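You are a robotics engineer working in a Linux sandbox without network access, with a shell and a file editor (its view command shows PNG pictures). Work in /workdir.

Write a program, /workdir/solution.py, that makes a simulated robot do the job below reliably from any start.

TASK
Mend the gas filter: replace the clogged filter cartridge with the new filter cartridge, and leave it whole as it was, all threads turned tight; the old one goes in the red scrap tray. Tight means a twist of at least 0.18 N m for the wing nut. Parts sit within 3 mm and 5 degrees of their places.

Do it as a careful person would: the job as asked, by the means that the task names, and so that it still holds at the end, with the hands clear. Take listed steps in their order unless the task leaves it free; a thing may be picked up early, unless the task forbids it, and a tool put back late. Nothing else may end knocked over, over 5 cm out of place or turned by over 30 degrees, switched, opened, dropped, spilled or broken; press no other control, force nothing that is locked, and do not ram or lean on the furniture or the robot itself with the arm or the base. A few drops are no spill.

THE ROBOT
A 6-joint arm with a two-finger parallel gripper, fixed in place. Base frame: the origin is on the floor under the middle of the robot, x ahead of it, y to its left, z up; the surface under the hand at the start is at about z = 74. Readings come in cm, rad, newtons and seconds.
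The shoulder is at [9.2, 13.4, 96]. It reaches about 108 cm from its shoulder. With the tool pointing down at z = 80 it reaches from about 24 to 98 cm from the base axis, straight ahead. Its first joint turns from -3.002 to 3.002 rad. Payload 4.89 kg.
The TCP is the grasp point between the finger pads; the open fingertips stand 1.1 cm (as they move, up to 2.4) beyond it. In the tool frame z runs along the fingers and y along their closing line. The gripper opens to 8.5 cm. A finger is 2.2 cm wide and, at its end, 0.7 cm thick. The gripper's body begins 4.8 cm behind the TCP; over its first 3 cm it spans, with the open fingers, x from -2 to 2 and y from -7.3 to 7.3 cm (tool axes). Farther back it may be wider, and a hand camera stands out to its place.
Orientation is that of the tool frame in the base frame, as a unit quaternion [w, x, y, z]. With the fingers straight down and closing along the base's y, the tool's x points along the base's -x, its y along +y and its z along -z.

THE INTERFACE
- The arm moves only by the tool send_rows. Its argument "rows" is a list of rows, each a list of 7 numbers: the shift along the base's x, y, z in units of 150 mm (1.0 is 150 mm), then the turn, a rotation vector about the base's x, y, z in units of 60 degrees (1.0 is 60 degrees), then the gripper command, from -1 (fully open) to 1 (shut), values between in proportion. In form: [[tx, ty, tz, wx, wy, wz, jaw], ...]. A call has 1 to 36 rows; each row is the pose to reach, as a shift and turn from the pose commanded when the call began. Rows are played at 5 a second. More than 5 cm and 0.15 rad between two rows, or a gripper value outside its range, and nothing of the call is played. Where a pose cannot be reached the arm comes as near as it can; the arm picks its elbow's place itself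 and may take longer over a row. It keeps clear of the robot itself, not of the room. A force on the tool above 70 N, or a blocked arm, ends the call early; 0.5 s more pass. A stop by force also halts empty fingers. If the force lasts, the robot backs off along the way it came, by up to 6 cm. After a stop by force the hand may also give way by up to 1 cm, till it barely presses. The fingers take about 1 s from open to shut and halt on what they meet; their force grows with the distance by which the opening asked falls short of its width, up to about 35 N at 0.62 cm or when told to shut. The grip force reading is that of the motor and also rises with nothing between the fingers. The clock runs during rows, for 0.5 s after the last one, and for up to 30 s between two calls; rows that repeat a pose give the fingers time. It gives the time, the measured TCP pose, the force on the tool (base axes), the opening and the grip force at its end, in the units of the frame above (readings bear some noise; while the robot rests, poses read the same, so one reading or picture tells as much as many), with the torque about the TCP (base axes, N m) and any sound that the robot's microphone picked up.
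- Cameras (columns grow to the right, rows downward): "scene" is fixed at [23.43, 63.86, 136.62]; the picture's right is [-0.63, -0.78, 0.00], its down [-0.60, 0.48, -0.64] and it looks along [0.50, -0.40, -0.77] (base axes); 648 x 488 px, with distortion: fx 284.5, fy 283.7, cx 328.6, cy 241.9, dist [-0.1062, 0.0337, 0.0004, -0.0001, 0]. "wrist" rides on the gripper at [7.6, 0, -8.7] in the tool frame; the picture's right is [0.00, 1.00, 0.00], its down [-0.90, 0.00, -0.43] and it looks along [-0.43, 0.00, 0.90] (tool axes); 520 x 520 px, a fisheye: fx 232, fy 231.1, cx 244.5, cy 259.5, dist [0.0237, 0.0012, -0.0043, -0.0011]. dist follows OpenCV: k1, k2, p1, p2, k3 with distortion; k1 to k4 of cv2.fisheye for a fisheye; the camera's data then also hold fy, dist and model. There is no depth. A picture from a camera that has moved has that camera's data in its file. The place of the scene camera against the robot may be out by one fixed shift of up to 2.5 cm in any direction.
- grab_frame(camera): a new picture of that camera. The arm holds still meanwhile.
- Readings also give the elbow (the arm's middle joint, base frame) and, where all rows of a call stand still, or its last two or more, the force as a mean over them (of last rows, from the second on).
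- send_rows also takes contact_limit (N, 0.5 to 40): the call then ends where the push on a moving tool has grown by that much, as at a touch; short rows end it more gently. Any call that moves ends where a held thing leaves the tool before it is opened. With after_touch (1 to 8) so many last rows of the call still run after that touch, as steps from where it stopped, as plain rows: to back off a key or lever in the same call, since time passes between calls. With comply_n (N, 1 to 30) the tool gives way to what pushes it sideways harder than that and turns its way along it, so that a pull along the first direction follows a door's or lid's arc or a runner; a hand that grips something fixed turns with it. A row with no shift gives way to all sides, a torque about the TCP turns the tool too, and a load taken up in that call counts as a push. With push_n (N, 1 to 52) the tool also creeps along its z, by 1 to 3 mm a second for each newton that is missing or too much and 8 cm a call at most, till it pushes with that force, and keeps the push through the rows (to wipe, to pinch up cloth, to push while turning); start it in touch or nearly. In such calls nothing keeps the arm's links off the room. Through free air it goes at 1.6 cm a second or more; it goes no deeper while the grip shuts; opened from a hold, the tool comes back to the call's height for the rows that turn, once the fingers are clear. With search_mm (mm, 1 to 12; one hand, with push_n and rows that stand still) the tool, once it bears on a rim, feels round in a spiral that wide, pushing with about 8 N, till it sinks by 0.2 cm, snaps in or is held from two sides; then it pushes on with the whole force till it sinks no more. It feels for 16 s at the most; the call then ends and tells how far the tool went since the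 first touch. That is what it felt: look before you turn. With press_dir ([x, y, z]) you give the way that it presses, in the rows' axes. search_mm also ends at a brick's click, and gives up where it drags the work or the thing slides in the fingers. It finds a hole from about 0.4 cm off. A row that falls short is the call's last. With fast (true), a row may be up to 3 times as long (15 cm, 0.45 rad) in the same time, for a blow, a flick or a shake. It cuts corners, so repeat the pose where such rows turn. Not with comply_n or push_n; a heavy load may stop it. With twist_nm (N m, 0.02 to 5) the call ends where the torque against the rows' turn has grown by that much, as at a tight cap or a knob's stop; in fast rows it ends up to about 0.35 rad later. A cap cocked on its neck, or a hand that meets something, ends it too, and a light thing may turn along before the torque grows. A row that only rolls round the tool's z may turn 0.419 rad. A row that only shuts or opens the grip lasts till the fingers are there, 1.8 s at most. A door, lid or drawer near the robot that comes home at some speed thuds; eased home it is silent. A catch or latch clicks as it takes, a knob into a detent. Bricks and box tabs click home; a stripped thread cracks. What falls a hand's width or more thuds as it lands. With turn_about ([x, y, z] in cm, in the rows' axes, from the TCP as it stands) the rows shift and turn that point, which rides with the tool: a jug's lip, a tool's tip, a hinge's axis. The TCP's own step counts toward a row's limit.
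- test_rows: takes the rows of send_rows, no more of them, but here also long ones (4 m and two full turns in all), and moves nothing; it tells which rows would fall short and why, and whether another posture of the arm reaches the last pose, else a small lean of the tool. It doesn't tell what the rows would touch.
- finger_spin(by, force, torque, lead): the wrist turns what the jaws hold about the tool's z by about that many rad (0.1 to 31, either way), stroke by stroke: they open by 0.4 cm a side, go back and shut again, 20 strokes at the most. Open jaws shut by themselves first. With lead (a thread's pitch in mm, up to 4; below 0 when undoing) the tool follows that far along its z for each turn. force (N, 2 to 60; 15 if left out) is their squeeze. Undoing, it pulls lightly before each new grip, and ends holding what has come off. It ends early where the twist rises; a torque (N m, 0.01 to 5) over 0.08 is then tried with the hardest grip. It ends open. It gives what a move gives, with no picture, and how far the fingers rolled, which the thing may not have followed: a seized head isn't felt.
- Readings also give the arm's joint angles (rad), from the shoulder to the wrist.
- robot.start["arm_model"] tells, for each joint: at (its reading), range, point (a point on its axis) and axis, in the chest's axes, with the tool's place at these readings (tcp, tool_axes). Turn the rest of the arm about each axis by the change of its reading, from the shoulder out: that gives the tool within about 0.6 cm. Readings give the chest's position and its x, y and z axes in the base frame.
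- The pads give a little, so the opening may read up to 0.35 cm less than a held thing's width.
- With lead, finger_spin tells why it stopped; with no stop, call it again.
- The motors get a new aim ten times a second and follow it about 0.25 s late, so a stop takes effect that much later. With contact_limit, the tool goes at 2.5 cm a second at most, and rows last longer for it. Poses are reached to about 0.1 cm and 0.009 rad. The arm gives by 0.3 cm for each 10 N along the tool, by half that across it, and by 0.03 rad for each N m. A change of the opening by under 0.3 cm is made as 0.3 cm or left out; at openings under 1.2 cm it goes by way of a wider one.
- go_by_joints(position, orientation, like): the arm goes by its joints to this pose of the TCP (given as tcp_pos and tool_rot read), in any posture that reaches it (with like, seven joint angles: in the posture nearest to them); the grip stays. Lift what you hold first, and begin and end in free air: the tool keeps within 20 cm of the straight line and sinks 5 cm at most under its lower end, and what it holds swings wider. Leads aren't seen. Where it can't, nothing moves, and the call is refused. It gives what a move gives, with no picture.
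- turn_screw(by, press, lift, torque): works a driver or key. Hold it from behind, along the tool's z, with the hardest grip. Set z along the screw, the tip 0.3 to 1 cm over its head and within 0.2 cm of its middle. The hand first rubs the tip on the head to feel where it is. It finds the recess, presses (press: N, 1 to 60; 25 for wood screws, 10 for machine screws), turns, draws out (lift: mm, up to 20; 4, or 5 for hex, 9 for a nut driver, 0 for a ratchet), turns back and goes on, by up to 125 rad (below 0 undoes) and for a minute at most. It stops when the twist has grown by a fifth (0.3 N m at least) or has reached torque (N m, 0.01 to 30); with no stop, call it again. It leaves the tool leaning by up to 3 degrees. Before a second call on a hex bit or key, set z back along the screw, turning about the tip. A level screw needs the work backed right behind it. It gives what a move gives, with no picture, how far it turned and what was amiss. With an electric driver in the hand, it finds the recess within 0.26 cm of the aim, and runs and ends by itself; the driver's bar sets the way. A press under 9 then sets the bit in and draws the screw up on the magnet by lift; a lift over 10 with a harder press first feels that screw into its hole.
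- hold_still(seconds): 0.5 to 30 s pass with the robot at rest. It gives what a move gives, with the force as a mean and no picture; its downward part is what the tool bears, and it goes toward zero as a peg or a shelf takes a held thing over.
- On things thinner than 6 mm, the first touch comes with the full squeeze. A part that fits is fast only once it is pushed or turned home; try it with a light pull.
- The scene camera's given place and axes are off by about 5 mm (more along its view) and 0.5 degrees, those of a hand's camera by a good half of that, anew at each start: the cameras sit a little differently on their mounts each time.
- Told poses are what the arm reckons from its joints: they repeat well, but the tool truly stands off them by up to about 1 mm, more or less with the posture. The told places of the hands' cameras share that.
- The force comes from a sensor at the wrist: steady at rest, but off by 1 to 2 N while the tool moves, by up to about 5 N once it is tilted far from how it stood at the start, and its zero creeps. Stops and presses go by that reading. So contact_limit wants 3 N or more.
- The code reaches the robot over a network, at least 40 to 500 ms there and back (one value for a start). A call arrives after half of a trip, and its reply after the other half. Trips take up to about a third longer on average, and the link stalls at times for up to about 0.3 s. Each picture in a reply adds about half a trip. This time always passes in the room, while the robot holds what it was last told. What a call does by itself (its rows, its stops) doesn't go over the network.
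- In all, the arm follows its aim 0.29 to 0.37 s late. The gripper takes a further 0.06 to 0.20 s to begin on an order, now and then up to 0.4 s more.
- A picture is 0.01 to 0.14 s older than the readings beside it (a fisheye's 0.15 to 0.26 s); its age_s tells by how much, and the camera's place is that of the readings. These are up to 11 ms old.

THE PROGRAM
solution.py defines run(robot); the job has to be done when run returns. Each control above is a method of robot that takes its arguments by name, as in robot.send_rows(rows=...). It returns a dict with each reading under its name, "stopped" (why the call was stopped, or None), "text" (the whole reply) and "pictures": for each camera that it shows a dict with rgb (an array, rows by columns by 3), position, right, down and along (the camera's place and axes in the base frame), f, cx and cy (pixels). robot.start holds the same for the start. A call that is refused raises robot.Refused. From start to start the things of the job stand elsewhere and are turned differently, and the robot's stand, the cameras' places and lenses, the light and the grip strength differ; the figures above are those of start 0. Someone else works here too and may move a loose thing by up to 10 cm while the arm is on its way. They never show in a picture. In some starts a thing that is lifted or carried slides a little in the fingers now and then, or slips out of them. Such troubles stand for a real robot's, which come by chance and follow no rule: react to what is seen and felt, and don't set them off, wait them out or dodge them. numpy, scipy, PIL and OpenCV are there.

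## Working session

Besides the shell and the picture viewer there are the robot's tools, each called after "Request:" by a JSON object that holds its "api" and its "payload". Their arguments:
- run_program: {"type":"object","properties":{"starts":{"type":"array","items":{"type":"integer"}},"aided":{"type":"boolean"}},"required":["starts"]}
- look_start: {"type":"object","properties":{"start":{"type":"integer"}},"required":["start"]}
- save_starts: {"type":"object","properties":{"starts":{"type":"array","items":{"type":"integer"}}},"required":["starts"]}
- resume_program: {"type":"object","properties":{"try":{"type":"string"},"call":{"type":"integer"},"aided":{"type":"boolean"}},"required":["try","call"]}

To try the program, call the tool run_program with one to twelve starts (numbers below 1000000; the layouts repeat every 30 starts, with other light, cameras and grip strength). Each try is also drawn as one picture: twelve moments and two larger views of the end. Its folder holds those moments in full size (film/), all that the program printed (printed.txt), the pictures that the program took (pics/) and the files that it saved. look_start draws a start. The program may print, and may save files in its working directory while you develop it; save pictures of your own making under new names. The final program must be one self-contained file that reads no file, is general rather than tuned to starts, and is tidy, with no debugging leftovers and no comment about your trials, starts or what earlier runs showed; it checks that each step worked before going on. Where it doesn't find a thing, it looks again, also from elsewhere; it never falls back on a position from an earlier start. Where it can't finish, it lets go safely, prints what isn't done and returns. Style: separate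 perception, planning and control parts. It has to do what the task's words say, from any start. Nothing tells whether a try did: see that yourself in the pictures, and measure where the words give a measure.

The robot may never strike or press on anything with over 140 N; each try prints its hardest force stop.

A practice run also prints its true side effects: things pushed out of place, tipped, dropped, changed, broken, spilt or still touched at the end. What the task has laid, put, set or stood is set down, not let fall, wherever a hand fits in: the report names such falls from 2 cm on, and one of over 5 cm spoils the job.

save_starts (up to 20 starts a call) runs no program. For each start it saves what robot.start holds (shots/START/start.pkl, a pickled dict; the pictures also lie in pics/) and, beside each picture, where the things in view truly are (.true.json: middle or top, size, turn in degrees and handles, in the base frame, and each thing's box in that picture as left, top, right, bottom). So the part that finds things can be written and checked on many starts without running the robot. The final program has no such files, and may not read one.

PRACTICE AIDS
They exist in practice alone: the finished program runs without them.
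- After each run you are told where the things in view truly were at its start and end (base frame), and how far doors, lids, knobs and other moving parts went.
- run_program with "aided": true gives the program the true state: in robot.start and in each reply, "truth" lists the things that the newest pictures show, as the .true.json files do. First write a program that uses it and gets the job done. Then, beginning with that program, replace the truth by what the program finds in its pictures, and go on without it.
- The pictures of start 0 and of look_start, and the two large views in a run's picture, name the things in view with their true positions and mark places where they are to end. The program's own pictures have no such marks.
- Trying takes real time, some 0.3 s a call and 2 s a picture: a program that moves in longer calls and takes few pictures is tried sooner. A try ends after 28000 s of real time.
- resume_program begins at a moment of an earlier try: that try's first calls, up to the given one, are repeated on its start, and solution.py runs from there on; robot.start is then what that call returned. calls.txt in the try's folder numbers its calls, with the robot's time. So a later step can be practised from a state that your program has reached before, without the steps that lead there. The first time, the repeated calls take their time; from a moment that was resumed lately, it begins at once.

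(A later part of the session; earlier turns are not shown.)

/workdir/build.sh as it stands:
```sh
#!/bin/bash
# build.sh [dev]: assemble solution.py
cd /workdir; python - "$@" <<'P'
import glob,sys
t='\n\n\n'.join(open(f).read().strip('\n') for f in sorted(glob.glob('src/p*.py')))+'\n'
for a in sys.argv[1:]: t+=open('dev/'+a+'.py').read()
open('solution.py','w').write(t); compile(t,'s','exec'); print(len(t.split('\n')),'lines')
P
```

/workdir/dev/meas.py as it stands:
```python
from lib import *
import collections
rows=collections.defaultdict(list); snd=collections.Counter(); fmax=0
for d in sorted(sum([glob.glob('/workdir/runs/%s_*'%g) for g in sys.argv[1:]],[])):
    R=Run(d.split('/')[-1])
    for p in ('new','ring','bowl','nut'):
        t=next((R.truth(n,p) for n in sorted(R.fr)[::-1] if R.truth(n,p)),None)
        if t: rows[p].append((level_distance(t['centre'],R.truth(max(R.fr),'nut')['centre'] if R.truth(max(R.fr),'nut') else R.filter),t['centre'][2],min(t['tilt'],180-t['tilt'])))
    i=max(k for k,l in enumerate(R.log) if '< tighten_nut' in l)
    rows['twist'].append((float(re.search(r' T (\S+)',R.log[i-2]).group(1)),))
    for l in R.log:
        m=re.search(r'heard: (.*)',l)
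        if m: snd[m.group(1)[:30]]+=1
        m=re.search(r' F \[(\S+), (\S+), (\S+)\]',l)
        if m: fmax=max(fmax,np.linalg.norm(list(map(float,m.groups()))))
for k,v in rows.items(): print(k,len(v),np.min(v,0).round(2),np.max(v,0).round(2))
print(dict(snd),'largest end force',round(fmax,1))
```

Request:
{"api": "run_program", "payload": {"starts": [1036,444,445,446,447,448,449,450,451,452,453,454], "aided": true}}

```text
start 1036: the program ran to its end; ended at 727 s after 374 calls; force stops 0; side effects: none; picture: runs/055_start1036/film.png
truly, at the start (base frame, cm): new filter cartridge middle [52.1, 50.8, 76.2], turned 102.0 degrees; filter bowl middle [64.5, 40.0, 81.3], turned -90.0 degrees; wing nut middle [64.5, 40.0, 85.4], turned -90.0 degrees; scrap top [58.7, 16.6, 74.4], turned -121.0 degrees; red scrap tray middle [58.7, 16.6, 75.5], turned -121.0 degrees
truly, at the end (base frame, cm): filter bowl middle [64.5, 40.0, 81.3], turned -119.0 degrees; wing nut middle [64.5, 40.0, 85.4], turned -99.0 degrees; clogged filter cartridge middle [59.0, 16.0, 76.6], turned -135.0 degrees; scrap top [58.7, 16.6, 74.4], turned -121.0 degrees; red scrap tray middle [58.7, 16.6, 75.5], turned -121.0 degrees
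The filter is mended.

start 444: the program ran to its end; ended at 646 s after 321 calls; force stops 0; side effects: none; picture: runs/055_start444/film.png
truly, at the start (base frame, cm): new filter cartridge middle [45.9, 56.6, 76.2], turned 54.0 degrees; filter bowl middle [54.5, 50.0, 81.3], turned -90.0 degrees; wing nut middle [54.5, 50.0, 85.4], turned -90.0 degrees; scrap top [56.6, 26.8, 74.4], turned -82.0 degrees
truly, at the end (base frame, cm): filter bowl middle [54.5, 50.0, 81.3], turned -89.0 degrees; wing nut middle [54.5, 50.0, 85.4], turned -103.0 degrees; clogged filter cartridge middle [57.0, 26.4, 76.6], turned -105.0 degrees; scrap top [56.6, 26.8, 74.4], turned -82.0 degrees; red scrap tray middle [56.6, 26.8, 75.5], turned -82.0 degrees; filter leaflet middle [79.4, 52.0, 87.3], turned -78.0 degrees
The filter is mended.

start 445: the program ran to its end; ended at 730 s after 380 calls; force stops 0; side effects: none; picture: runs/055_start445/film.png
truly, at the start (base frame, cm): new filter cartridge middle [71.7, 63.1, 76.2], turned -56.0 degrees; filter bowl middle [54.5, 45.0, 81.3], turned -90.0 degrees; wing nut middle [54.5, 45.0, 85.4], turned -90.0 degrees; scrap top [53.3, 16.8, 74.4], turned -120.0 degrees; filter leaflet middle [79.1, 32.2, 87.3], turned -81.0 degrees; red scrap tray middle [53.3, 16.8, 75.5], turned -120.0 degrees
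truly, at the end (base frame, cm): filter bowl middle [54.5, 45.0, 81.3], turned -81.0 degrees; wing nut middle [54.5, 45.0, 85.4], turned -99.0 degrees; clogged filter cartridge middle [53.6, 17.0, 76.6], turned -135.0 degrees; scrap top [53.3, 16.8, 74.4], turned -120.0 degrees; red scrap tray middle [53.3, 16.8, 75.5], turned -120.0 degrees; filter leaflet middle [79.1, 32.2, 87.3], turned -81.0 degrees
The filter is mended.

start 446: the program ran to its end; ended at 608 s after 323 calls; force stops 0; side effects: none; picture: runs/055_start446/film.png
truly, at the start (base frame, cm): new filter cartridge middle [60.8, 74.5, 76.2], turned -171.0 degrees; filter bowl middle [54.5, 50.0, 81.3], turned -90.0 degrees; wing nut middle [54.5, 50.0, 85.4], turned -90.0 degrees; scrap top [53.3, 23.7, 74.4], turned -58.0 degrees; red scrap tray middle [53.3, 23.7, 75.5], turned -58.0 degrees
truly, at the end (base frame, cm): filter bowl middle [54.5, 50.0, 81.3], turned -77.0 degrees; wing nut middle [54.5, 50.0, 85.4], turned -103.0 degrees; clogged filter cartridge middle [53.5, 23.5, 76.6], turned -90.0 degrees; scrap top [53.3, 23.7, 74.4], turned -58.0 degrees; red scrap tray middle [53.3, 23.7, 75.5], turned -58.0 degrees; filter leaflet middle [82.8, 43.8, 87.3], turned -97.0 degrees
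The filter is mended.

start 447: the program ran to its end; ended at 616 s after 325 calls; force stops 0; side effects: none; picture: runs/055_start447/film.png
truly, at the start (base frame, cm): new filter cartridge middle [66.2, 75.1, 76.2], turned -14.0 degrees; filter bowl middle [64.5, 50.0, 81.3], turned -90.0 degrees; wing nut middle [64.5, 50.0, 85.4], turned -90.0 degrees; scrap top [59.8, 22.5, 74.4], turned -101.0 degrees; red scrap tray middle [59.8, 22.5, 75.5], turned -101.0 degrees
truly, at the end (base frame, cm): filter bowl middle [64.5, 50.0, 81.3], turned -89.0 degrees; wing nut middle [64.5, 50.0, 85.4], turned 83.0 degrees; clogged filter cartridge middle [59.9, 22.5, 76.6], turned -121.0 degrees; scrap top [59.8, 22.5, 74.4], turned -101.0 degrees; red scrap tray middle [59.8, 22.5, 75.5], turned -101.0 degrees; filter leaflet middle [88.6, 44.2, 87.3], turned -109.0 degrees
The filter is mended.

start 448: the program ran to its end; ended at 786 s after 348 calls; force stops 0; side effects: none; picture: runs/055_start448/film.png
truly, at the start (base frame, cm): new filter cartridge middle [65.8, -29.0, 76.2], turned -141.0 degrees; filter bowl middle [54.5, -30.0, 81.3], turned -90.0 degrees; wing nut middle [54.5, -30.0, 85.4], turned -90.0 degrees; scrap top [60.6, -52.3, 74.4], turned -65.0 degrees
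truly, at the end (base frame, cm): filter bowl middle [54.5, -30.0, 81.3], turned -104.0 degrees; wing nut middle [54.5, -30.0, 85.4], turned -105.0 degrees; clogged filter cartridge middle [60.5, -52.5, 76.6], turned -59.0 degrees; scrap top [60.6, -52.3, 74.4], turned -65.0 degrees; red scrap tray middle [60.6, -52.3, 75.5], turned -65.0 degrees; filter leaflet middle [83.8, -31.2, 87.3], turned -82.0 degrees
The filter is mended.

start 449: the program ran to its end; ended at 695 s after 387 calls; force stops 0; side effects: none; picture: runs/055_start449/film.png
truly, at the start (base frame, cm): new filter cartridge middle [54.4, 68.3, 76.2], turned -161.0 degrees; filter bowl middle [59.5, 55.0, 81.3], turned -90.0 degrees; wing nut middle [59.5, 55.0, 85.4], turned -90.0 degrees; scrap top [47.4, 40.6, 74.4], turned -95.0 degrees; red scrap tray middle [47.4, 40.6, 75.5], turned -95.0 degrees
truly, at the end (base frame, cm): filter bowl middle [59.5, 55.0, 81.3], turned -78.0 degrees; wing nut middle [59.5, 55.0, 85.4], turned 79.0 degrees; clogged filter cartridge middle [48.0, 40.6, 76.6], turned -105.0 degrees; scrap top [47.4, 40.6, 74.4], turned -95.0 degrees; red scrap tray middle [47.4, 40.6, 75.5], turned -95.0 degrees
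The filter is mended.

start 450: the program ran to its end; ended at 644 s after 328 calls; force stops 0; side effects: none; picture: runs/055_start450/film.png
truly, at the start (base frame, cm): new filter cartridge middle [35.7, 69.8, 76.2], turned 162.0 degrees; filter bowl middle [54.5, 50.0, 81.3], turned -90.0 degrees; wing nut middle [54.5, 50.0, 85.4], turned -90.0 degrees; scrap top [53.9, 34.8, 74.4], turned -90.0 degrees
truly, at the end (base frame, cm): filter bowl middle [54.5, 50.0, 81.3], turned -102.0 degrees; wing nut middle [54.5, 50.0, 85.4], turned 77.0 degrees; clogged filter cartridge middle [54.0, 34.5, 76.6], turned -105.0 degrees; scrap top [53.9, 34.8, 74.4], turned -90.0 degrees; red scrap tray middle [53.9, 34.8, 75.5], turned -90.0 degrees; filter leaflet middle [76.2, 52.6, 87.3], turned -79.0 degrees
The filter is mended.

start 451: the program ran to its end; ended at 640 s after 345 calls; force stops 0; side effects: none; picture: runs/055_start451/film.png
truly, at the start (base frame, cm): new filter cartridge middle [72.6, 5.9, 76.2], turned -1.0 degrees; filter bowl middle [69.5, -15.0, 81.3], turned -90.0 degrees; wing nut middle [69.5, -15.0, 85.4], turned -90.0 degrees; scrap top [69.0, -35.6, 74.4], turned -73.0 degrees
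truly, at the end (base frame, cm): filter bowl middle [69.5, -15.0, 81.3], turned -103.0 degrees; wing nut middle [69.5, -15.0, 85.4], turned -101.0 degrees; clogged filter cartridge middle [68.9, -35.4, 76.6], turned -90.0 degrees; scrap top [69.0, -35.6, 74.4], turned -73.0 degrees; red scrap tray middle [69.0, -35.6, 75.5], turned -73.0 degrees; filter leaflet middle [97.5, -27.4, 87.3], turned -100.0 degrees
The filter is mended.

start 452: the program ran to its end; ended at 714 s after 341 calls; force stops 0; side effects: none; picture: runs/055_start452/film.png
truly, at the start (base frame, cm): new filter cartridge middle [67.9, 55.4, 76.2], turned -106.0 degrees; filter bowl middle [59.5, 50.0, 81.3], turned -90.0 degrees; wing nut middle [59.5, 50.0, 85.4], turned -90.0 degrees; scrap top [54.9, 23.9, 74.4], turned -55.0 degrees; red scrap tray middle [54.9, 23.9, 75.5], turned -55.0 degrees
truly, at the end (base frame, cm): filter bowl middle [59.5, 50.0, 81.3], turned -77.0 degrees; wing nut middle [59.5, 50.0, 85.4], turned 79.0 degrees; clogged filter cartridge middle [55.0, 24.6, 76.6], turned -90.0 degrees; scrap top [54.9, 23.9, 74.4], turned -55.0 degrees; red scrap tray middle [54.9, 23.9, 75.5], turned -55.0 degrees; filter leaflet middle [84.4, 51.1, 87.3], turned -82.0 degrees
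The filter is mended.

start 453: the program ran to its end; ended at 740 s after 391 calls; force stops 0; side effects: none; picture: runs/055_start453/film.png
truly, at the start (base frame, cm): new filter cartridge middle [61.2, 56.8, 76.2], turned 87.0 degrees; filter bowl middle [54.5, 45.0, 81.3], turned -90.0 degrees; wing nut middle [54.5, 45.0, 85.4], turned -90.0 degrees; scrap top [58.8, 18.6, 74.4], turned -107.0 degrees; red scrap tray middle [58.8, 18.6, 75.5], turned -107.0 degrees
truly, at the end (base frame, cm): filter bowl middle [54.5, 45.0, 81.3], turned -83.0 degrees; wing nut middle [54.5, 45.0, 85.4], turned -102.0 degrees; clogged filter cartridge middle [58.4, 18.4, 76.6], turned -122.0 degrees; scrap top [58.8, 18.6, 74.4], turned -107.0 degrees; red scrap tray middle [58.8, 18.6, 75.5], turned -107.0 degrees; ear defenders middle [90.0, -7.0, 78.1], turned -60.0 degrees
The filter is mended.

start 454: the program ran to its end; ended at 667 s after 325 calls; force stops 0; side effects: none; picture: runs/055_start454/film.png
truly, at the start (base frame, cm): new filter cartridge middle [43.9, 62.5, 76.2], turned 175.0 degrees; filter bowl middle [59.5, 50.0, 81.3], turned -90.0 degrees; wing nut middle [59.5, 50.0, 85.4], turned -90.0 degrees; scrap top [48.3, 34.1, 74.4], turned -99.0 degrees; red scrap tray middle [48.3, 34.1, 75.5], turned -99.0 degrees
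truly, at the end (base frame, cm): filter bowl middle [59.5, 50.0, 81.3], turned -77.0 degrees; wing nut middle [59.5, 50.0, 85.4], turned -103.0 degrees; clogged filter cartridge middle [48.5, 34.0, 76.6], turned -120.0 degrees; scrap top [48.3, 34.1, 74.4], turned -99.0 degrees; red scrap tray middle [48.3, 34.1, 75.5], turned -99.0 degrees; filter leaflet middle [78.2, 61.5, 87.3], turned -90.0 degrees
The filter is mended.
```

```bash
cd /workdir; dev/py dev/meas.py 055; grep -h "TRIM" runs/055*/log.txt | awk '{print $(NF-1),$NF}' | python -c "
import sys,numpy as np
a=np.loadtxt(sys.stdin); print(len(a),np.percentile(a,[50,90,99,100],axis=0).T.round(4),((a[:,0]>.22)|(a[:,1]>.025)).sum())"; grep -B1 -A1 -E "TRIM (0\.(2[2-9]|[3-9])|[1-9]|0\.[0-9]+ 0\.0(2[5-9]|[3-9]))" runs/055*/log.txt | sed -E 's/ +/ /g' | cut -c5-140 | head -40; for s in 1036 445 449 453; do echo == $s; grep -E "! (pick|park|put|fit|rec)|> fetch|heard|put_on_post False" runs/055_start$s/log.txt | sed -E 's/ +/ /g' | cut -c1-110 | head -6; done
```

```text
new 12 [ 0.  80.6  0. ] [ 0.  80.6  0. ]
ring 12 [ 0.  83.3  0. ] [ 0.1 83.3  0. ]
bowl 12 [ 0.  81.3  0. ] [ 0.  81.3  0. ]
nut 12 [ 0.  85.4  0. ] [ 0.  85.4  0. ]
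twist 12 [0.34] [0.48]
{'thud': 3} largest end force 10.7
473 [[0.05   0.085  0.1116 0.708 ]
 [0.0045 0.0083 0.0129 0.0199]] 1
/055_start452/log.txt- 224 471.9 . 8 [46.94, 49.41, 83.2] y67 F [0.22, 0.22, 0.68] T 0.02 w 8.51 g 0.0 
/055_start452/log.txt: 224 471.9 TRIM 0.708 0.0104
/055_start452/log.txt- 225 473.4 . 3 [47.26, 49.79, 83.61] y68 F [-0.21, -0.1, 0.51] T 0.0 w 8.51 g 0.0 
== 1036
 121 230.2 ! park PartLost 
 138 263.8 > fetch bowl Pl([70.54 26.36 76.81] w-17 t90 h73)
== 445
 167 314.3 . 19 [62.01, 53.39, 93.7] y10 F [0.6, -1.7, 0.0] T 0.13 w 2.71 g 0.0 STOP stopped in row 10: the he
 167 314.3 ! put_on_post PartLost 
 182 342.9 > fetch new Pl([66.13 56.79 74.00] w32)
== 449
 239 419.4 ! pick_from_bench PartLost 
 254 446.8 > fetch nut Pl([40.23 50.20 74.00] w91)
== 453
 106 191.9 ! pick_from_post PartLost 
 200 373.1 ! pick_from_bench PartLost 
 263 488.3 . 11 [54.42, 44.97, 89.23] y91 F [-0.9, -0.1, 0.3] T 0.02 w 0.72 g 0.2 STOP stopped in row 9: the h
 263 488.3 ! fit_nut PartLost 
```

```bash
cd /workdir; ./build.sh; rm -rf src_v6; cp -r src src_v6; cp solution.py /tmp/final_v6.py; awk 'length>120' solution.py; grep -cE "truth|pickle|practice" solution.py; md5sum solution.py
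```

```text
2118 lines
0
f751dfb77cfe14c1598b57967fc964e8  solution.py
```

Request:
{"api": "run_program", "payload": {"starts": [1044,1045,1046,1047,1048,1049,1050,1051,1052,1053]}}

```text
start 1044: the program ran to its end; ended at 664 s after 354 calls; force stops 0; side effects: none; picture: runs/056_start1044/film.png
truly, at the start (base frame, cm): new filter cartridge middle [45.9, 56.6, 76.2], turned 54.0 degrees; filter bowl middle [54.5, 50.0, 81.3], turned -90.0 degrees; wing nut middle [54.5, 50.0, 85.4], turned -90.0 degrees; scrap top [56.6, 26.8, 74.4], turned -82.0 degrees; red scrap tray middle [56.6, 26.8, 75.5], turned -82.0 degrees; filter leaflet middle [79.4, 52.0, 87.3], turned -78.0 degrees
truly, at the end (base frame, cm): filter bowl middle [54.5, 50.0, 81.3], turned -81.0 degrees; wing nut middle [54.5, 50.0, 85.4], turned 82.0 degrees; clogged filter cartridge middle [56.5, 27.5, 76.6], turned -104.0 degrees; scrap top [56.6, 26.8, 74.4], turned -82.0 degrees; red scrap tray middle [56.6, 26.8, 75.5], turned -82.0 degrees; filter leaflet middle [79.4, 52.0, 87.3], turned -78.0 degrees
The filter is mended.

start 1045: the program ran to its end; ended at 865 s after 434 calls; force stops 0; side effects: none; picture: runs/056_start1045/film.png
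truly, at the start (base frame, cm): new filter cartridge middle [71.7, 63.1, 76.2], turned -56.0 degrees; filter bowl middle [54.5, 45.0, 81.3], turned -90.0 degrees; wing nut middle [54.5, 45.0, 85.4], turned -90.0 degrees; scrap top [53.3, 16.8, 74.4], turned -120.0 degrees
truly, at the end (base frame, cm): filter bowl middle [54.5, 45.0, 81.3], turned -81.0 degrees; wing nut middle [54.5, 45.0, 85.4], turned -103.0 degrees; clogged filter cartridge middle [53.5, 17.1, 76.6], turned -135.0 degrees; scrap top [53.3, 16.8, 74.4], turned -120.0 degrees; red scrap tray middle [53.3, 16.8, 75.5], turned -120.0 degrees; filter leaflet middle [79.1, 32.2, 87.3], turned -81.0 degrees
The filter is mended.

start 1046: the program ran to its end; ended at 664 s after 328 calls; force stops 0; side effects: none; picture: runs/056_start1046/film.png
truly, at the start (base frame, cm): new filter cartridge middle [60.8, 74.5, 76.2], turned -170.0 degrees; filter bowl middle [54.5, 50.0, 81.3], turned -90.0 degrees; wing nut middle [54.5, 50.0, 85.4], turned -90.0 degrees; scrap top [53.3, 23.7, 74.4], turned -58.0 degrees
truly, at the end (base frame, cm): filter bowl middle [54.5, 50.1, 81.3], turned -87.0 degrees; wing nut middle [54.5, 50.0, 85.4], turned 79.0 degrees; clogged filter cartridge middle [53.7, 23.5, 76.6], turned -89.0 degrees; scrap top [53.3, 23.7, 74.4], turned -58.0 degrees; red scrap tray middle [53.3, 23.7, 75.5], turned -58.0 degrees; filter leaflet middle [82.8, 43.8, 87.3], turned -97.0 degrees
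The filter is mended.

start 1047: the program ran to its end; ended at 654 s after 327 calls; force stops 0; side effects: none; picture: runs/056_start1047/film.png
truly, at the start (base frame, cm): new filter cartridge middle [66.2, 75.1, 76.2], turned -14.0 degrees; filter bowl middle [64.5, 50.0, 81.3], turned -90.0 degrees; wing nut middle [64.5, 50.0, 85.4], turned -90.0 degrees; scrap top [59.8, 22.5, 74.4], turned -101.0 degrees; red scrap tray middle [59.8, 22.5, 75.5], turned -101.0 degrees
truly, at the end (base frame, cm): filter bowl middle [64.5, 50.0, 81.3], turned -88.0 degrees; wing nut middle [64.5, 50.0, 85.4], turned -101.0 degrees; clogged filter cartridge middle [60.0, 22.5, 76.6], turned -120.0 degrees; scrap top [59.8, 22.5, 74.4], turned -101.0 degrees; red scrap tray middle [59.8, 22.5, 75.5], turned -101.0 degrees; filter leaflet middle [88.6, 44.2, 87.3], turned -109.0 degrees
The filter is mended.

start 1048: the program ran to its end; ended at 715 s after 328 calls; force stops 0; side effects: none; picture: runs/056_start1048/film.png
truly, at the start (base frame, cm): new filter cartridge middle [65.8, -29.0, 76.2], turned -141.0 degrees; filter bowl middle [54.5, -30.0, 81.3], turned -90.0 degrees; wing nut middle [54.5, -30.0, 85.4], turned -90.0 degrees; scrap top [60.6, -52.3, 74.4], turned -65.0 degrees
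truly, at the end (base frame, cm): filter bowl middle [54.5, -30.0, 81.3], turned -104.0 degrees; wing nut middle [54.5, -30.0, 85.4], turned -100.0 degrees; clogged filter cartridge middle [60.6, -52.4, 76.6], turned -60.0 degrees; scrap top [60.6, -52.3, 74.4], turned -65.0 degrees; red scrap tray middle [60.6, -52.3, 75.5], turned -65.0 degrees; filter leaflet middle [83.8, -31.2, 87.3], turned -82.0 degrees
The filter is mended.

start 1049: the program ran to its end; ended at 669 s after 354 calls; force stops 0; side effects: none; picture: runs/056_start1049/film.png
truly, at the start (base frame, cm): new filter cartridge middle [54.4, 68.3, 76.2], turned -161.0 degrees; filter bowl middle [59.5, 55.0, 81.3], turned -90.0 degrees; wing nut middle [59.5, 55.0, 85.4], turned -90.0 degrees; scrap top [47.4, 40.6, 74.4], turned -95.0 degrees; red scrap tray middle [47.4, 40.6, 75.5], turned -95.0 degrees
truly, at the end (base frame, cm): filter bowl middle [59.5, 55.0, 81.3], turned -78.0 degrees; wing nut middle [59.5, 55.0, 85.4], turned 77.0 degrees; clogged filter cartridge middle [47.5, 40.9, 76.6], turned -105.0 degrees; scrap top [47.4, 40.6, 74.4], turned -95.0 degrees; red scrap tray middle [47.4, 40.6, 75.5], turned -95.0 degrees; filter leaflet middle [87.0, 56.7, 87.3], turned -85.0 degrees
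The filter is mended.

start 1050: the program ran to its end; ended at 645 s after 324 calls; force stops 0; side effects: none; picture: runs/056_start1050/film.png
truly, at the start (base frame, cm): new filter cartridge middle [35.7, 69.8, 76.2], turned 162.0 degrees; filter bowl middle [54.5, 50.0, 81.3], turned -90.0 degrees; wing nut middle [54.5, 50.0, 85.4], turned -90.0 degrees; scrap top [53.9, 34.8, 74.4], turned -90.0 degrees; red scrap tray middle [53.9, 34.8, 75.5], turned -90.0 degrees
truly, at the end (base frame, cm): filter bowl middle [54.5, 50.0, 81.3], turned -102.0 degrees; wing nut middle [54.5, 50.0, 85.4], turned -101.0 degrees; clogged filter cartridge middle [54.0, 34.6, 76.6], turned -105.0 degrees; scrap top [53.9, 34.8, 74.4], turned -90.0 degrees; red scrap tray middle [53.9, 34.8, 75.5], turned -90.0 degrees; filter leaflet middle [76.2, 52.6, 87.3], turned -79.0 degrees
The filter is mended.

start 1051: the program ran to its end; ended at 679 s after 323 calls; force stops 0; side effects: none; picture: runs/056_start1051/film.png
truly, at the start (base frame, cm): new filter cartridge middle [72.6, 5.9, 76.2], turned -1.0 degrees; filter bowl middle [69.5, -15.0, 81.3], turned -90.0 degrees; wing nut middle [69.5, -15.0, 85.4], turned -90.0 degrees; scrap top [69.0, -35.6, 74.4], turned -73.0 degrees; red scrap tray middle [69.0, -35.6, 75.5], turned -73.0 degrees
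truly, at the end (base frame, cm): filter bowl middle [69.5, -15.0, 81.3], turned -101.0 degrees; wing nut middle [69.5, -15.0, 85.4], turned -101.0 degrees; clogged filter cartridge middle [69.6, -36.0, 76.6], turned -90.0 degrees; scrap top [69.0, -35.6, 74.4], turned -73.0 degrees; red scrap tray middle [69.0, -35.6, 75.5], turned -73.0 degrees; filter leaflet middle [97.5, -27.4, 87.3], turned -100.0 degrees
The filter is mended.

start 1052: the program ran to its end; ended at 577 s after 327 calls; force stops 0; side effects: none; picture: runs/056_start1052/film.png
truly, at the start (base frame, cm): new filter cartridge middle [67.9, 55.4, 76.2], turned -106.0 degrees; filter bowl middle [59.5, 50.0, 81.3], turned -90.0 degrees; wing nut middle [59.5, 50.0, 85.4], turned -90.0 degrees; scrap top [54.9, 23.9, 74.4], turned -55.0 degrees; red scrap tray middle [54.9, 23.9, 75.5], turned -55.0 degrees
truly, at the end (base frame, cm): filter bowl middle [59.5, 50.0, 81.3], turned -77.0 degrees; wing nut middle [59.5, 50.0, 85.4], turned -103.0 degrees; clogged filter cartridge middle [55.1, 23.5, 76.6], turned -90.0 degrees; scrap top [54.9, 23.9, 74.4], turned -55.0 degrees; red scrap tray middle [54.9, 23.9, 75.5], turned -55.0 degrees; filter leaflet middle [84.4, 51.1, 87.3], turned -82.0 degrees
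The filter is mended.

start 1053: the program ran to its end; ended at 572 s after 321 calls; force stops 0; side effects: none; picture: runs/056_start1053/film.png
truly, at the start (base frame, cm): new filter cartridge middle [61.2, 56.8, 76.2], turned 87.0 degrees; filter bowl middle [54.5, 45.0, 81.3], turned -90.0 degrees; wing nut middle [54.5, 45.0, 85.4], turned -90.0 degrees; scrap top [58.8, 18.6, 74.4], turned -107.0 degrees; red scrap tray middle [58.8, 18.6, 75.5], turned -107.0 degrees; ear defenders middle [90.0, -7.0, 78.1], turned -60.0 degrees
truly, at the end (base frame, cm): filter bowl middle [54.5, 45.0, 81.3], turned -83.0 degrees; wing nut middle [54.5, 45.0, 85.4], turned -101.0 degrees; clogged filter cartridge middle [58.6, 18.5, 76.6], turned -120.0 degrees; scrap top [58.8, 18.6, 74.4], turned -107.0 degrees; red scrap tray middle [58.8, 18.6, 75.5], turned -107.0 degrees; ear defenders middle [90.0, -7.0, 78.1], turned -60.0 degrees
The filter is mended.
```

Request:
{"api": "run_program", "payload": {"starts": [1054,1055,1056,1057,1058,1059,1060,1061,1062,1063]}}

```text
start 1054: the program ran to its end; ended at 617 s after 325 calls; force stops 0; side effects: none; picture: runs/057_start1054/film.png
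truly, at the start (base frame, cm): new filter cartridge middle [44.0, 62.5, 76.2], turned 175.0 degrees; filter bowl middle [59.5, 50.0, 81.3], turned -90.0 degrees; wing nut middle [59.5, 50.0, 85.4], turned -90.0 degrees; scrap top [48.3, 34.0, 74.4], turned -100.0 degrees
truly, at the end (base frame, cm): filter bowl middle [59.5, 50.0, 81.3], turned -70.0 degrees; wing nut middle [59.5, 50.0, 85.4], turned -101.0 degrees; clogged filter cartridge middle [48.5, 33.5, 76.6], turned -121.0 degrees; scrap top [48.3, 34.0, 74.4], turned -100.0 degrees; red scrap tray middle [48.3, 34.0, 75.5], turned -100.0 degrees; filter leaflet middle [78.2, 61.5, 87.3], turned -90.0 degrees
The filter is mended.

start 1055: the program ran to its end; ended at 703 s after 349 calls; force stops 0; side effects: none; picture: runs/057_start1055/film.png
truly, at the start (base frame, cm): new filter cartridge middle [41.3, 36.8, 76.2], turned 64.0 degrees; filter bowl middle [54.5, 40.0, 81.3], turned -90.0 degrees; wing nut middle [54.5, 40.0, 85.4], turned -90.0 degrees; scrap top [54.6, 21.6, 74.4], turned -99.0 degrees
truly, at the end (base frame, cm): filter bowl middle [54.5, 40.0, 81.3], turned -96.0 degrees; wing nut middle [54.5, 40.0, 85.4], turned -99.0 degrees; clogged filter cartridge middle [55.0, 21.9, 76.6], turned -105.0 degrees; scrap top [54.6, 21.6, 74.4], turned -99.0 degrees; red scrap tray middle [54.6, 21.6, 75.5], turned -99.0 degrees; filter leaflet middle [78.2, 45.7, 87.3], turned -101.0 degrees
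The filter is mended.

start 1056: the program ran to its end; ended at 750 s after 349 calls; force stops 0; side effects: none; picture: runs/057_start1056/film.png
truly, at the start (base frame, cm): new filter cartridge middle [42.4, 59.6, 76.2], turned 84.0 degrees; filter bowl middle [54.5, 45.0, 81.3], turned -90.0 degrees; wing nut middle [54.5, 45.0, 85.4], turned -90.0 degrees; scrap top [42.8, 29.1, 74.4], turned -94.0 degrees; red scrap tray middle [42.8, 29.1, 75.5], turned -94.0 degrees
truly, at the end (base frame, cm): filter bowl middle [54.5, 45.0, 81.3], turned -81.0 degrees; wing nut middle [54.5, 45.0, 85.4], turned 80.0 degrees; clogged filter cartridge middle [42.9, 29.6, 76.6], turned -105.0 degrees; scrap top [42.8, 29.1, 74.4], turned -94.0 degrees; red scrap tray middle [42.8, 29.1, 75.5], turned -94.0 degrees
The filter is mended.

start 1057: the program ran to its end; ended at 734 s after 332 calls; force stops 0; side effects: none; picture: runs/057_start1057/film.png
truly, at the start (base frame, cm): new filter cartridge middle [49.4, 68.9, 76.2], turned 167.0 degrees; filter bowl middle [59.5, 55.0, 81.3], turned -90.0 degrees; wing nut middle [59.5, 55.0, 85.4], turned -90.0 degrees; scrap top [49.8, 36.2, 74.4], turned -70.0 degrees
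truly, at the end (base frame, cm): filter bowl middle [59.5, 55.0, 81.3], turned -105.0 degrees; wing nut middle [59.5, 55.0, 85.4], turned 75.0 degrees; clogged filter cartridge middle [50.0, 36.5, 76.6], turned -90.0 degrees; scrap top [49.8, 36.2, 74.4], turned -70.0 degrees; red scrap tray middle [49.8, 36.2, 75.5], turned -70.0 degrees
The filter is mended.

start 1058: the program ran to its end; ended at 644 s after 319 calls; force stops 0; side effects: none; picture: runs/057_start1058/film.png
truly, at the start (base frame, cm): new filter cartridge middle [76.0, 66.1, 76.2], turned 177.0 degrees; filter bowl middle [64.5, 60.0, 81.3], turned -90.0 degrees; wing nut middle [64.5, 60.0, 85.4], turned -90.0 degrees; scrap top [73.3, 35.8, 74.4], turned -88.0 degrees
truly, at the end (base frame, cm): filter bowl middle [64.5, 60.0, 81.3], turned -79.0 degrees; wing nut middle [64.5, 60.0, 85.4], turned -100.0 degrees; clogged filter cartridge middle [73.4, 35.4, 76.6], turned -105.0 degrees; scrap top [73.3, 35.8, 74.4], turned -88.0 degrees; red scrap tray middle [73.3, 35.8, 75.5], turned -88.0 degrees; filter leaflet middle [91.5, 69.2, 87.3], turned -90.0 degrees; ear defenders middle [100.0, 8.0, 78.1], turned -60.0 degrees
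The filter is mended.

start 1059: the program ran to its end; ended at 656 s after 319 calls; force stops 0; side effects: none; picture: runs/057_start1059/film.png
truly, at the start (base frame, cm): new filter cartridge middle [41.0, 39.6, 76.2], turned -108.0 degrees; filter bowl middle [54.5, 40.0, 81.3], turned -90.0 degrees; wing nut middle [54.5, 40.0, 85.4], turned -90.0 degrees; scrap top [47.3, 23.7, 74.4], turned -50.0 degrees; red scrap tray middle [47.3, 23.7, 75.5], turned -50.0 degrees
truly, at the end (base frame, cm): filter bowl middle [54.5, 40.0, 81.3], turned -104.0 degrees; wing nut middle [54.5, 40.0, 85.4], turned -99.0 degrees; clogged filter cartridge middle [47.6, 24.0, 76.6], turned -91.0 degrees; scrap top [47.3, 23.7, 74.4], turned -50.0 degrees; red scrap tray middle [47.3, 23.7, 75.5], turned -50.0 degrees; filter leaflet middle [81.7, 31.1, 87.3], turned -92.0 degrees
The filter is mended.

start 1060: the program ran to its end; ended at 617 s after 334 calls; force stops 0; side effects: none; picture: runs/057_start1060/film.png
truly, at the start (base frame, cm): new filter cartridge middle [55.4, 53.8, 76.2], turned -69.0 degrees; filter bowl middle [59.5, 40.0, 81.3], turned -90.0 degrees; wing nut middle [59.5, 40.0, 85.4], turned -90.0 degrees; scrap top [62.3, 12.5, 74.4], turned -87.0 degrees
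truly, at the end (base frame, cm): filter bowl middle [59.5, 40.0, 81.3], turned -78.0 degrees; wing nut middle [59.5, 40.0, 85.4], turned 79.0 degrees; clogged filter cartridge middle [62.5, 12.4, 76.6], turned -106.0 degrees; scrap top [62.3, 12.5, 74.4], turned -87.0 degrees; red scrap tray middle [62.3, 12.5, 75.5], turned -87.0 degrees; ear defenders middle [95.0, -12.0, 78.1], turned -60.0 degrees
The filter is mended.

start 1061: the program ran to its end; ended at 609 s after 322 calls; force stops 0; side effects: none; picture: runs/057_start1061/film.png
truly, at the start (base frame, cm): new filter cartridge middle [90.4, -58.1, 76.2], turned 53.0 degrees; filter bowl middle [60.0, -59.5, 81.3], turned -180.0 degrees; wing nut middle [60.0, -59.5, 85.4], turned -180.0 degrees; scrap top [33.3, -54.5, 74.4], turned 165.0 degrees
truly, at the end (base frame, cm): filter bowl middle [60.0, -59.5, 81.3], turned 180.0 degrees; wing nut middle [60.0, -59.5, 85.4], turned 171.0 degrees; clogged filter cartridge middle [33.0, -55.0, 76.6], turned 148.0 degrees; scrap top [33.3, -54.5, 74.4], turned 165.0 degrees; red scrap tray middle [33.3, -54.5, 75.5], turned 165.0 degrees; filter leaflet middle [55.9, -86.9, 87.3], turned 163.0 degrees
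The filter is mended.

start 1062: the program ran to its end; ended at 694 s after 358 calls; force stops 0; side effects: none; picture: runs/057_start1062/film.png
truly, at the start (base frame, cm): new filter cartridge middle [45.4, 55.3, 76.2], turned 32.0 degrees; filter bowl middle [54.5, 50.0, 81.3], turned -90.0 degrees; wing nut middle [54.5, 50.0, 85.4], turned -90.0 degrees; scrap top [52.2, 26.9, 74.4], turned -109.0 degrees
truly, at the end (base frame, cm): filter bowl middle [54.6, 50.0, 81.3], turned -90.0 degrees; wing nut middle [54.5, 50.0, 85.4], turned -99.0 degrees; clogged filter cartridge middle [52.4, 27.5, 76.6], turned -119.0 degrees; scrap top [52.2, 26.9, 74.4], turned -109.0 degrees; red scrap tray middle [52.2, 26.9, 75.5], turned -109.0 degrees; filter leaflet middle [76.5, 61.4, 87.3], turned -73.0 degrees
The filter is mended.

start 1063: the program ran to its end; ended at 593 s after 321 calls; force stops 0; side effects: none; picture: runs/057_start1063/film.png
truly, at the start (base frame, cm): new filter cartridge middle [59.7, -50.0, 76.2], turned 160.0 degrees; filter bowl middle [60.0, -64.5, 81.3], turned -180.0 degrees; wing nut middle [60.0, -64.5, 85.4], turned -180.0 degrees; scrap top [38.2, -53.3, 74.4], turned -158.0 degrees
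truly, at the end (base frame, cm): filter bowl middle [60.0, -64.5, 81.3], turned -173.0 degrees; wing nut middle [60.0, -64.5, 85.4], turned 167.0 degrees; clogged filter cartridge middle [38.5, -53.6, 76.6], turned 180.0 degrees; scrap top [38.2, -53.3, 74.4], turned -158.0 degrees; red scrap tray middle [38.2, -53.3, 75.5], turned -158.0 degrees
The filter is mended.
```

```bash
cd /workdir && md5sum solution.py && ls && ls dev && ls runs 2>/dev/null | tail -30
```

```text
f751dfb77cfe14c1598b57967fc964e8  solution.py
build.sh
dev
dump.py
mont.py
pics
runs
shots
solution.py
src
src_v1
src_v2
src_v3
src_v4
src_v5
src_v6
start0
ba.pkl
ba.py
base.py
brief.sh
cal.pkl
cfg.py
cfgx.py
degrade.py
dropx.py
e1.py
e10.py
e11.py
e12.py
e13.py
e14.py
e2.py
e3.py
e4.py
e5.py
e6.py
e7.py
e8.py
e9.py
ed.py
ev.py
falls.py
fallsx.py
fe.py
geo.py
inject.py
last.py
lay.py
lay2.py
lg.sh
lib.py
logger.py
margins.py
meas.py
nearby.py
nocomp.py
probe.py
probe2.py
probe3.py
py
scenes.pkl
scenes.py
sheet.py
slips.py
sv.py
t1.py
t10.py
t11.py
t12.py
t13.py
t14.py
t15.py
t16.py
t17.py
t18.py
t19.py
t2.py
t20.py
t21.py
t22.py
t23.py
t24.py
t25.py
t26.py
t27.py
t28.py
t29.py
t3.py
t30.py
t31.py
t4.py
t5.py
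t6.py
t7.py
t8.py
t9.py
t_align.py
t_col.py
t_leaf.py
t_moved.py
t_plan.py
t_post.py
t_reach.py
t_reach2.py
t_shots.py
t_sil.py
t_slide.py
t_txt.py
view.py
055_start445
055_start446
055_start447
055_start448
055_start449
055_start450
055_start451
055_start452
055_start453
055_start454
056_start1044
056_start1045
056_start1046
056_start1047
056_start1048
056_start1049
056_start1050
056_start1051
056_start1052
056_start1053
057_start1054
057_start1055
057_start1056
057_start1057
057_start1058
057_start1059
057_start1060
057_start1061
057_start1062
057_start1063
```

Request:
{"api": "run_program", "payload": {"starts": [1064,1065,1066,1067,1068,1069,1070,1071,1072,1073]}}

```text
start 1064: the program ran to its end; ended at 696 s after 324 calls; force stops 0; side effects: none; picture: runs/058_start1064/film.png
truly, at the start (base frame, cm): new filter cartridge middle [71.0, 62.6, 76.2], turned 108.0 degrees; filter bowl middle [59.5, 55.0, 81.3], turned -90.0 degrees; wing nut middle [59.5, 55.0, 85.4], turned -90.0 degrees; scrap top [59.8, 28.5, 74.4], turned -74.0 degrees
truly, at the end (base frame, cm): filter bowl middle [59.5, 55.0, 81.3], turned -91.0 degrees; wing nut middle [59.5, 55.0, 85.4], turned -104.0 degrees; clogged filter cartridge middle [60.0, 28.5, 76.6], turned -90.0 degrees; scrap top [59.8, 28.5, 74.4], turned -74.0 degrees; red scrap tray middle [59.8, 28.5, 75.5], turned -74.0 degrees; filter leaflet middle [91.3, 47.6, 87.3], turned -93.0 degrees
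The filter is mended.

start 1065: the program ran to its end; ended at 562 s after 319 calls; force stops 0; side effects: none; picture: runs/058_start1065/film.png
truly, at the start (base frame, cm): new filter cartridge middle [66.2, 56.6, 76.2], turned 108.0 degrees; filter bowl middle [64.5, 45.0, 81.3], turned -90.0 degrees; wing nut middle [64.5, 45.0, 85.4], turned -90.0 degrees; scrap top [65.4, 18.5, 74.4], turned -100.0 degrees
truly, at the end (base frame, cm): filter bowl middle [64.5, 45.0, 81.3], turned -86.0 degrees; wing nut middle [64.5, 45.0, 85.4], turned -99.0 degrees; clogged filter cartridge middle [65.9, 18.4, 76.6], turned -120.0 degrees; scrap top [65.4, 18.5, 74.4], turned -100.0 degrees; red scrap tray middle [65.4, 18.5, 75.5], turned -100.0 degrees; filter leaflet middle [85.5, 39.6, 87.3], turned -91.0 degrees
The filter is mended.

start 1066: the program ran to its end; ended at 724 s after 352 calls; force stops 0; side effects: none; picture: runs/058_start1066/film.png
truly, at the start (base frame, cm): new filter cartridge middle [52.1, 50.8, 76.2], turned 102.0 degrees; filter bowl middle [64.5, 40.0, 81.3], turned -90.0 degrees; wing nut middle [64.5, 40.0, 85.4], turned -90.0 degrees; scrap top [58.7, 16.6, 74.4], turned -121.0 degrees; red scrap tray middle [58.7, 16.6, 75.5], turned -121.0 degrees
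truly, at the end (base frame, cm): filter bowl middle [64.5, 40.0, 81.3], turned -78.0 degrees; wing nut middle [64.5, 40.0, 85.4], turned -105.0 degrees; clogged filter cartridge middle [59.0, 16.6, 76.6], turned -135.0 degrees; scrap top [58.7, 16.6, 74.4], turned -121.0 degrees; red scrap tray middle [58.7, 16.6, 75.5], turned -121.0 degrees
The filter is mended.

start 1067: the program ran to its end; ended at 643 s after 337 calls; force stops 0; side effects: none; picture: runs/058_start1067/film.png
truly, at the start (base frame, cm): new filter cartridge middle [63.3, 40.8, 76.2], turned -59.0 degrees; filter bowl middle [54.5, 45.0, 81.3], turned -90.0 degrees; wing nut middle [54.5, 45.0, 85.4], turned -90.0 degrees; scrap top [47.9, 18.4, 74.4], turned -51.0 degrees
truly, at the end (base frame, cm): filter bowl middle [54.5, 45.0, 81.3], turned -80.0 degrees; wing nut middle [54.5, 45.0, 85.4], turned 77.0 degrees; clogged filter cartridge middle [48.0, 18.1, 76.6], turned -91.0 degrees; scrap top [47.9, 18.4, 74.4], turned -51.0 degrees; red scrap tray middle [47.9, 18.4, 75.5], turned -51.0 degrees
The filter is mended.

start 1068: the program ran to its end; ended at 1044 s after 475 calls; force stops 0; side effects: none; picture: runs/058_start1068/film.png
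truly, at the start (base frame, cm): new filter cartridge middle [67.9, -53.1, 76.2], turned 136.0 degrees; filter bowl middle [60.0, -64.5, 81.3], turned -180.0 degrees; wing nut middle [60.0, -64.5, 85.4], turned -180.0 degrees; scrap top [42.9, -61.2, 74.4], turned -157.0 degrees
truly, at the end (base frame, cm): filter bowl middle [60.0, -64.5, 81.3], turned 171.0 degrees; clogged filter cartridge middle [42.9, -61.0, 76.6], turned 180.0 degrees; scrap top [42.9, -61.2, 74.4], turned -157.0 degrees; red scrap tray middle [42.9, -61.2, 75.5], turned -157.0 degrees; filter leaflet middle [66.9, -89.5, 87.3], turned -172.0 degrees
The filter is mended.

start 1069: the program ran to its end; ended at 610 s after 321 calls; force stops 0; side effects: none; picture: runs/058_start1069/film.png
truly, at the start (base frame, cm): new filter cartridge middle [59.4, 68.5, 76.2], turned -29.0 degrees; filter bowl middle [54.5, 50.0, 81.3], turned -90.0 degrees; wing nut middle [54.5, 50.0, 85.4], turned -90.0 degrees; scrap top [43.0, 26.4, 74.4], turned -78.0 degrees; red scrap tray middle [43.0, 26.4, 75.5], turned -78.0 degrees
truly, at the end (base frame, cm): filter bowl middle [54.5, 50.0, 81.3], turned -79.0 degrees; wing nut middle [54.5, 50.0, 85.4], turned -98.0 degrees; clogged filter cartridge middle [43.5, 26.9, 76.6], turned -104.0 degrees; scrap top [43.0, 26.4, 74.4], turned -78.0 degrees; red scrap tray middle [43.0, 26.4, 75.5], turned -78.0 degrees
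The filter is mended.

start 1070: the program ran to its end; ended at 629 s after 325 calls; force stops 0; side effects: none; picture: runs/058_start1070/film.png
truly, at the start (base frame, cm): new filter cartridge middle [59.7, 58.6, 76.2], turned -86.0 degrees; filter bowl middle [59.5, 45.0, 81.3], turned -90.0 degrees; wing nut middle [59.5, 45.0, 85.4], turned -90.0 degrees; scrap top [57.9, 25.1, 74.4], turned -87.0 degrees; red scrap tray middle [57.9, 25.1, 75.5], turned -87.0 degrees
truly, at the end (base frame, cm): filter bowl middle [59.5, 45.0, 81.3], turned -104.0 degrees; wing nut middle [59.5, 45.0, 85.4], turned -103.0 degrees; clogged filter cartridge middle [58.1, 25.5, 76.6], turned -109.0 degrees; scrap top [57.9, 25.1, 74.4], turned -87.0 degrees; red scrap tray middle [57.9, 25.1, 75.5], turned -87.0 degrees; filter leaflet middle [85.5, 39.1, 87.3], turned -78.0 degrees
The filter is mended.

start 1071: the program ran to its end; ended at 698 s after 319 calls; force stops 0; side effects: none; picture: runs/058_start1071/film.png
truly, at the start (base frame, cm): new filter cartridge middle [46.9, 24.8, 76.2], turned -11.0 degrees; filter bowl middle [59.5, 40.0, 81.3], turned -90.0 degrees; wing nut middle [59.5, 40.0, 85.4], turned -90.0 degrees; scrap top [58.3, 24.6, 74.4], turned -102.0 degrees; red scrap tray middle [58.3, 24.6, 75.5], turned -102.0 degrees
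truly, at the end (base frame, cm): filter bowl middle [59.6, 40.0, 81.3], turned -107.0 degrees; wing nut middle [59.5, 40.0, 85.4], turned -96.0 degrees; clogged filter cartridge middle [58.4, 24.5, 76.6], turned -120.0 degrees; scrap top [58.3, 24.6, 74.4], turned -102.0 degrees; red scrap tray middle [58.3, 24.6, 75.5], turned -102.0 degrees; filter leaflet middle [83.0, 40.9, 87.3], turned -75.0 degrees
The filter is mended.

start 1072: the program ran to its end; ended at 596 s after 331 calls; force stops 0; side effects: none; picture: runs/058_start1072/film.png
truly, at the start (base frame, cm): new filter cartridge middle [58.5, 61.5, 76.2], turned 13.0 degrees; filter bowl middle [59.5, 45.0, 81.3], turned -90.0 degrees; wing nut middle [59.5, 45.0, 85.4], turned -90.0 degrees; scrap top [48.9, 23.1, 74.4], turned -93.0 degrees
truly, at the end (base frame, cm): filter bowl middle [59.5, 45.0, 81.3], turned -77.0 degrees; wing nut middle [59.5, 45.0, 85.4], turned -101.0 degrees; clogged filter cartridge middle [48.9, 22.9, 76.6], turned -105.0 degrees; scrap top [48.9, 23.1, 74.4], turned -93.0 degrees; red scrap tray middle [48.9, 23.1, 75.5], turned -93.0 degrees
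The filter is mended.

start 1073: the program ran to its end; ended at 920 s after 439 calls; force stops 0; side effects: none; picture: runs/058_start1073/film.png
truly, at the start (base frame, cm): new filter cartridge middle [59.7, 82.4, 76.2], turned -76.0 degrees; filter bowl middle [64.5, 60.0, 81.3], turned -90.0 degrees; wing nut middle [64.5, 60.0, 85.4], turned -90.0 degrees; scrap top [55.0, 38.2, 74.4], turned -64.0 degrees
truly, at the end (base frame, cm): filter bowl middle [64.5, 60.0, 81.3], turned -75.0 degrees; wing nut middle [64.5, 60.0, 85.4], turned -106.0 degrees; clogged filter cartridge middle [55.1, 38.5, 76.6], turned -89.0 degrees; scrap top [55.0, 38.2, 74.4], turned -64.0 degrees; red scrap tray middle [55.0, 38.2, 75.5], turned -64.0 degrees
The filter is mended.
```

```bash
cd /workdir && md5sum solution.py && cat dev/sheet.py && cat dev/last.py && ls runs/058_start1068 && cat runs/058_start1068/printed.txt && cat runs/058_start1073/printed.txt
```

```text
f751dfb77cfe14c1598b57967fc964e8  solution.py
import sys,glob,cv2,numpy as np
d=sys.argv[1]; a,b,st=map(int,sys.argv[2:5]); S=int(sys.argv[5]) if len(sys.argv)>5 else 210
fs=sorted(glob.glob('/workdir/runs/%s/pics/*wrist.*g'%d))[a:b:st]
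ims=[]
for f in fs:
    im=cv2.resize(cv2.imread(f),(S,S),interpolation=cv2.INTER_AREA); cv2.putText(im,f.split('/')[-1][:4],(2,14),0,0.5,(0,255,255),1); ims.append(im)
W=1260//S
while len(ims)%W: ims.append(np.zeros((S,S,3),np.uint8))
cv2.imwrite('/tmp/a.png',np.vstack([np.hstack(ims[i:i+W]) for i in range(0,len(ims),W)])); print(len(fs))
import sys,glob,cv2,numpy as np
ims=[]
for d in sorted(sum([glob.glob('/workdir/runs/%s*'%a) for a in sys.argv[1:]],[])):
    f=sorted(glob.glob(d+'/pics/*wrist.png'))[-2]; im=cv2.imread(f)[130:370,125:365]
    im=(255*(im/255.)**0.7).astype(np.uint8); im=cv2.resize(im,(300,300),interpolation=cv2.INTER_CUBIC); cv2.putText(im,d[-4:],(2,14),0,0.5,(0,255,255),1); ims.append(im)
while len(ims)%4: ims.append(ims[0]*0)
cv2.imwrite('/tmp/a.png',np.vstack([np.hstack(ims[i:i+4]) for i in range(0,len(ims),4)]))
calls.txt
film
film.png
pics
printed.txt
solution.py
The filter is mended.
The filter is mended.
```

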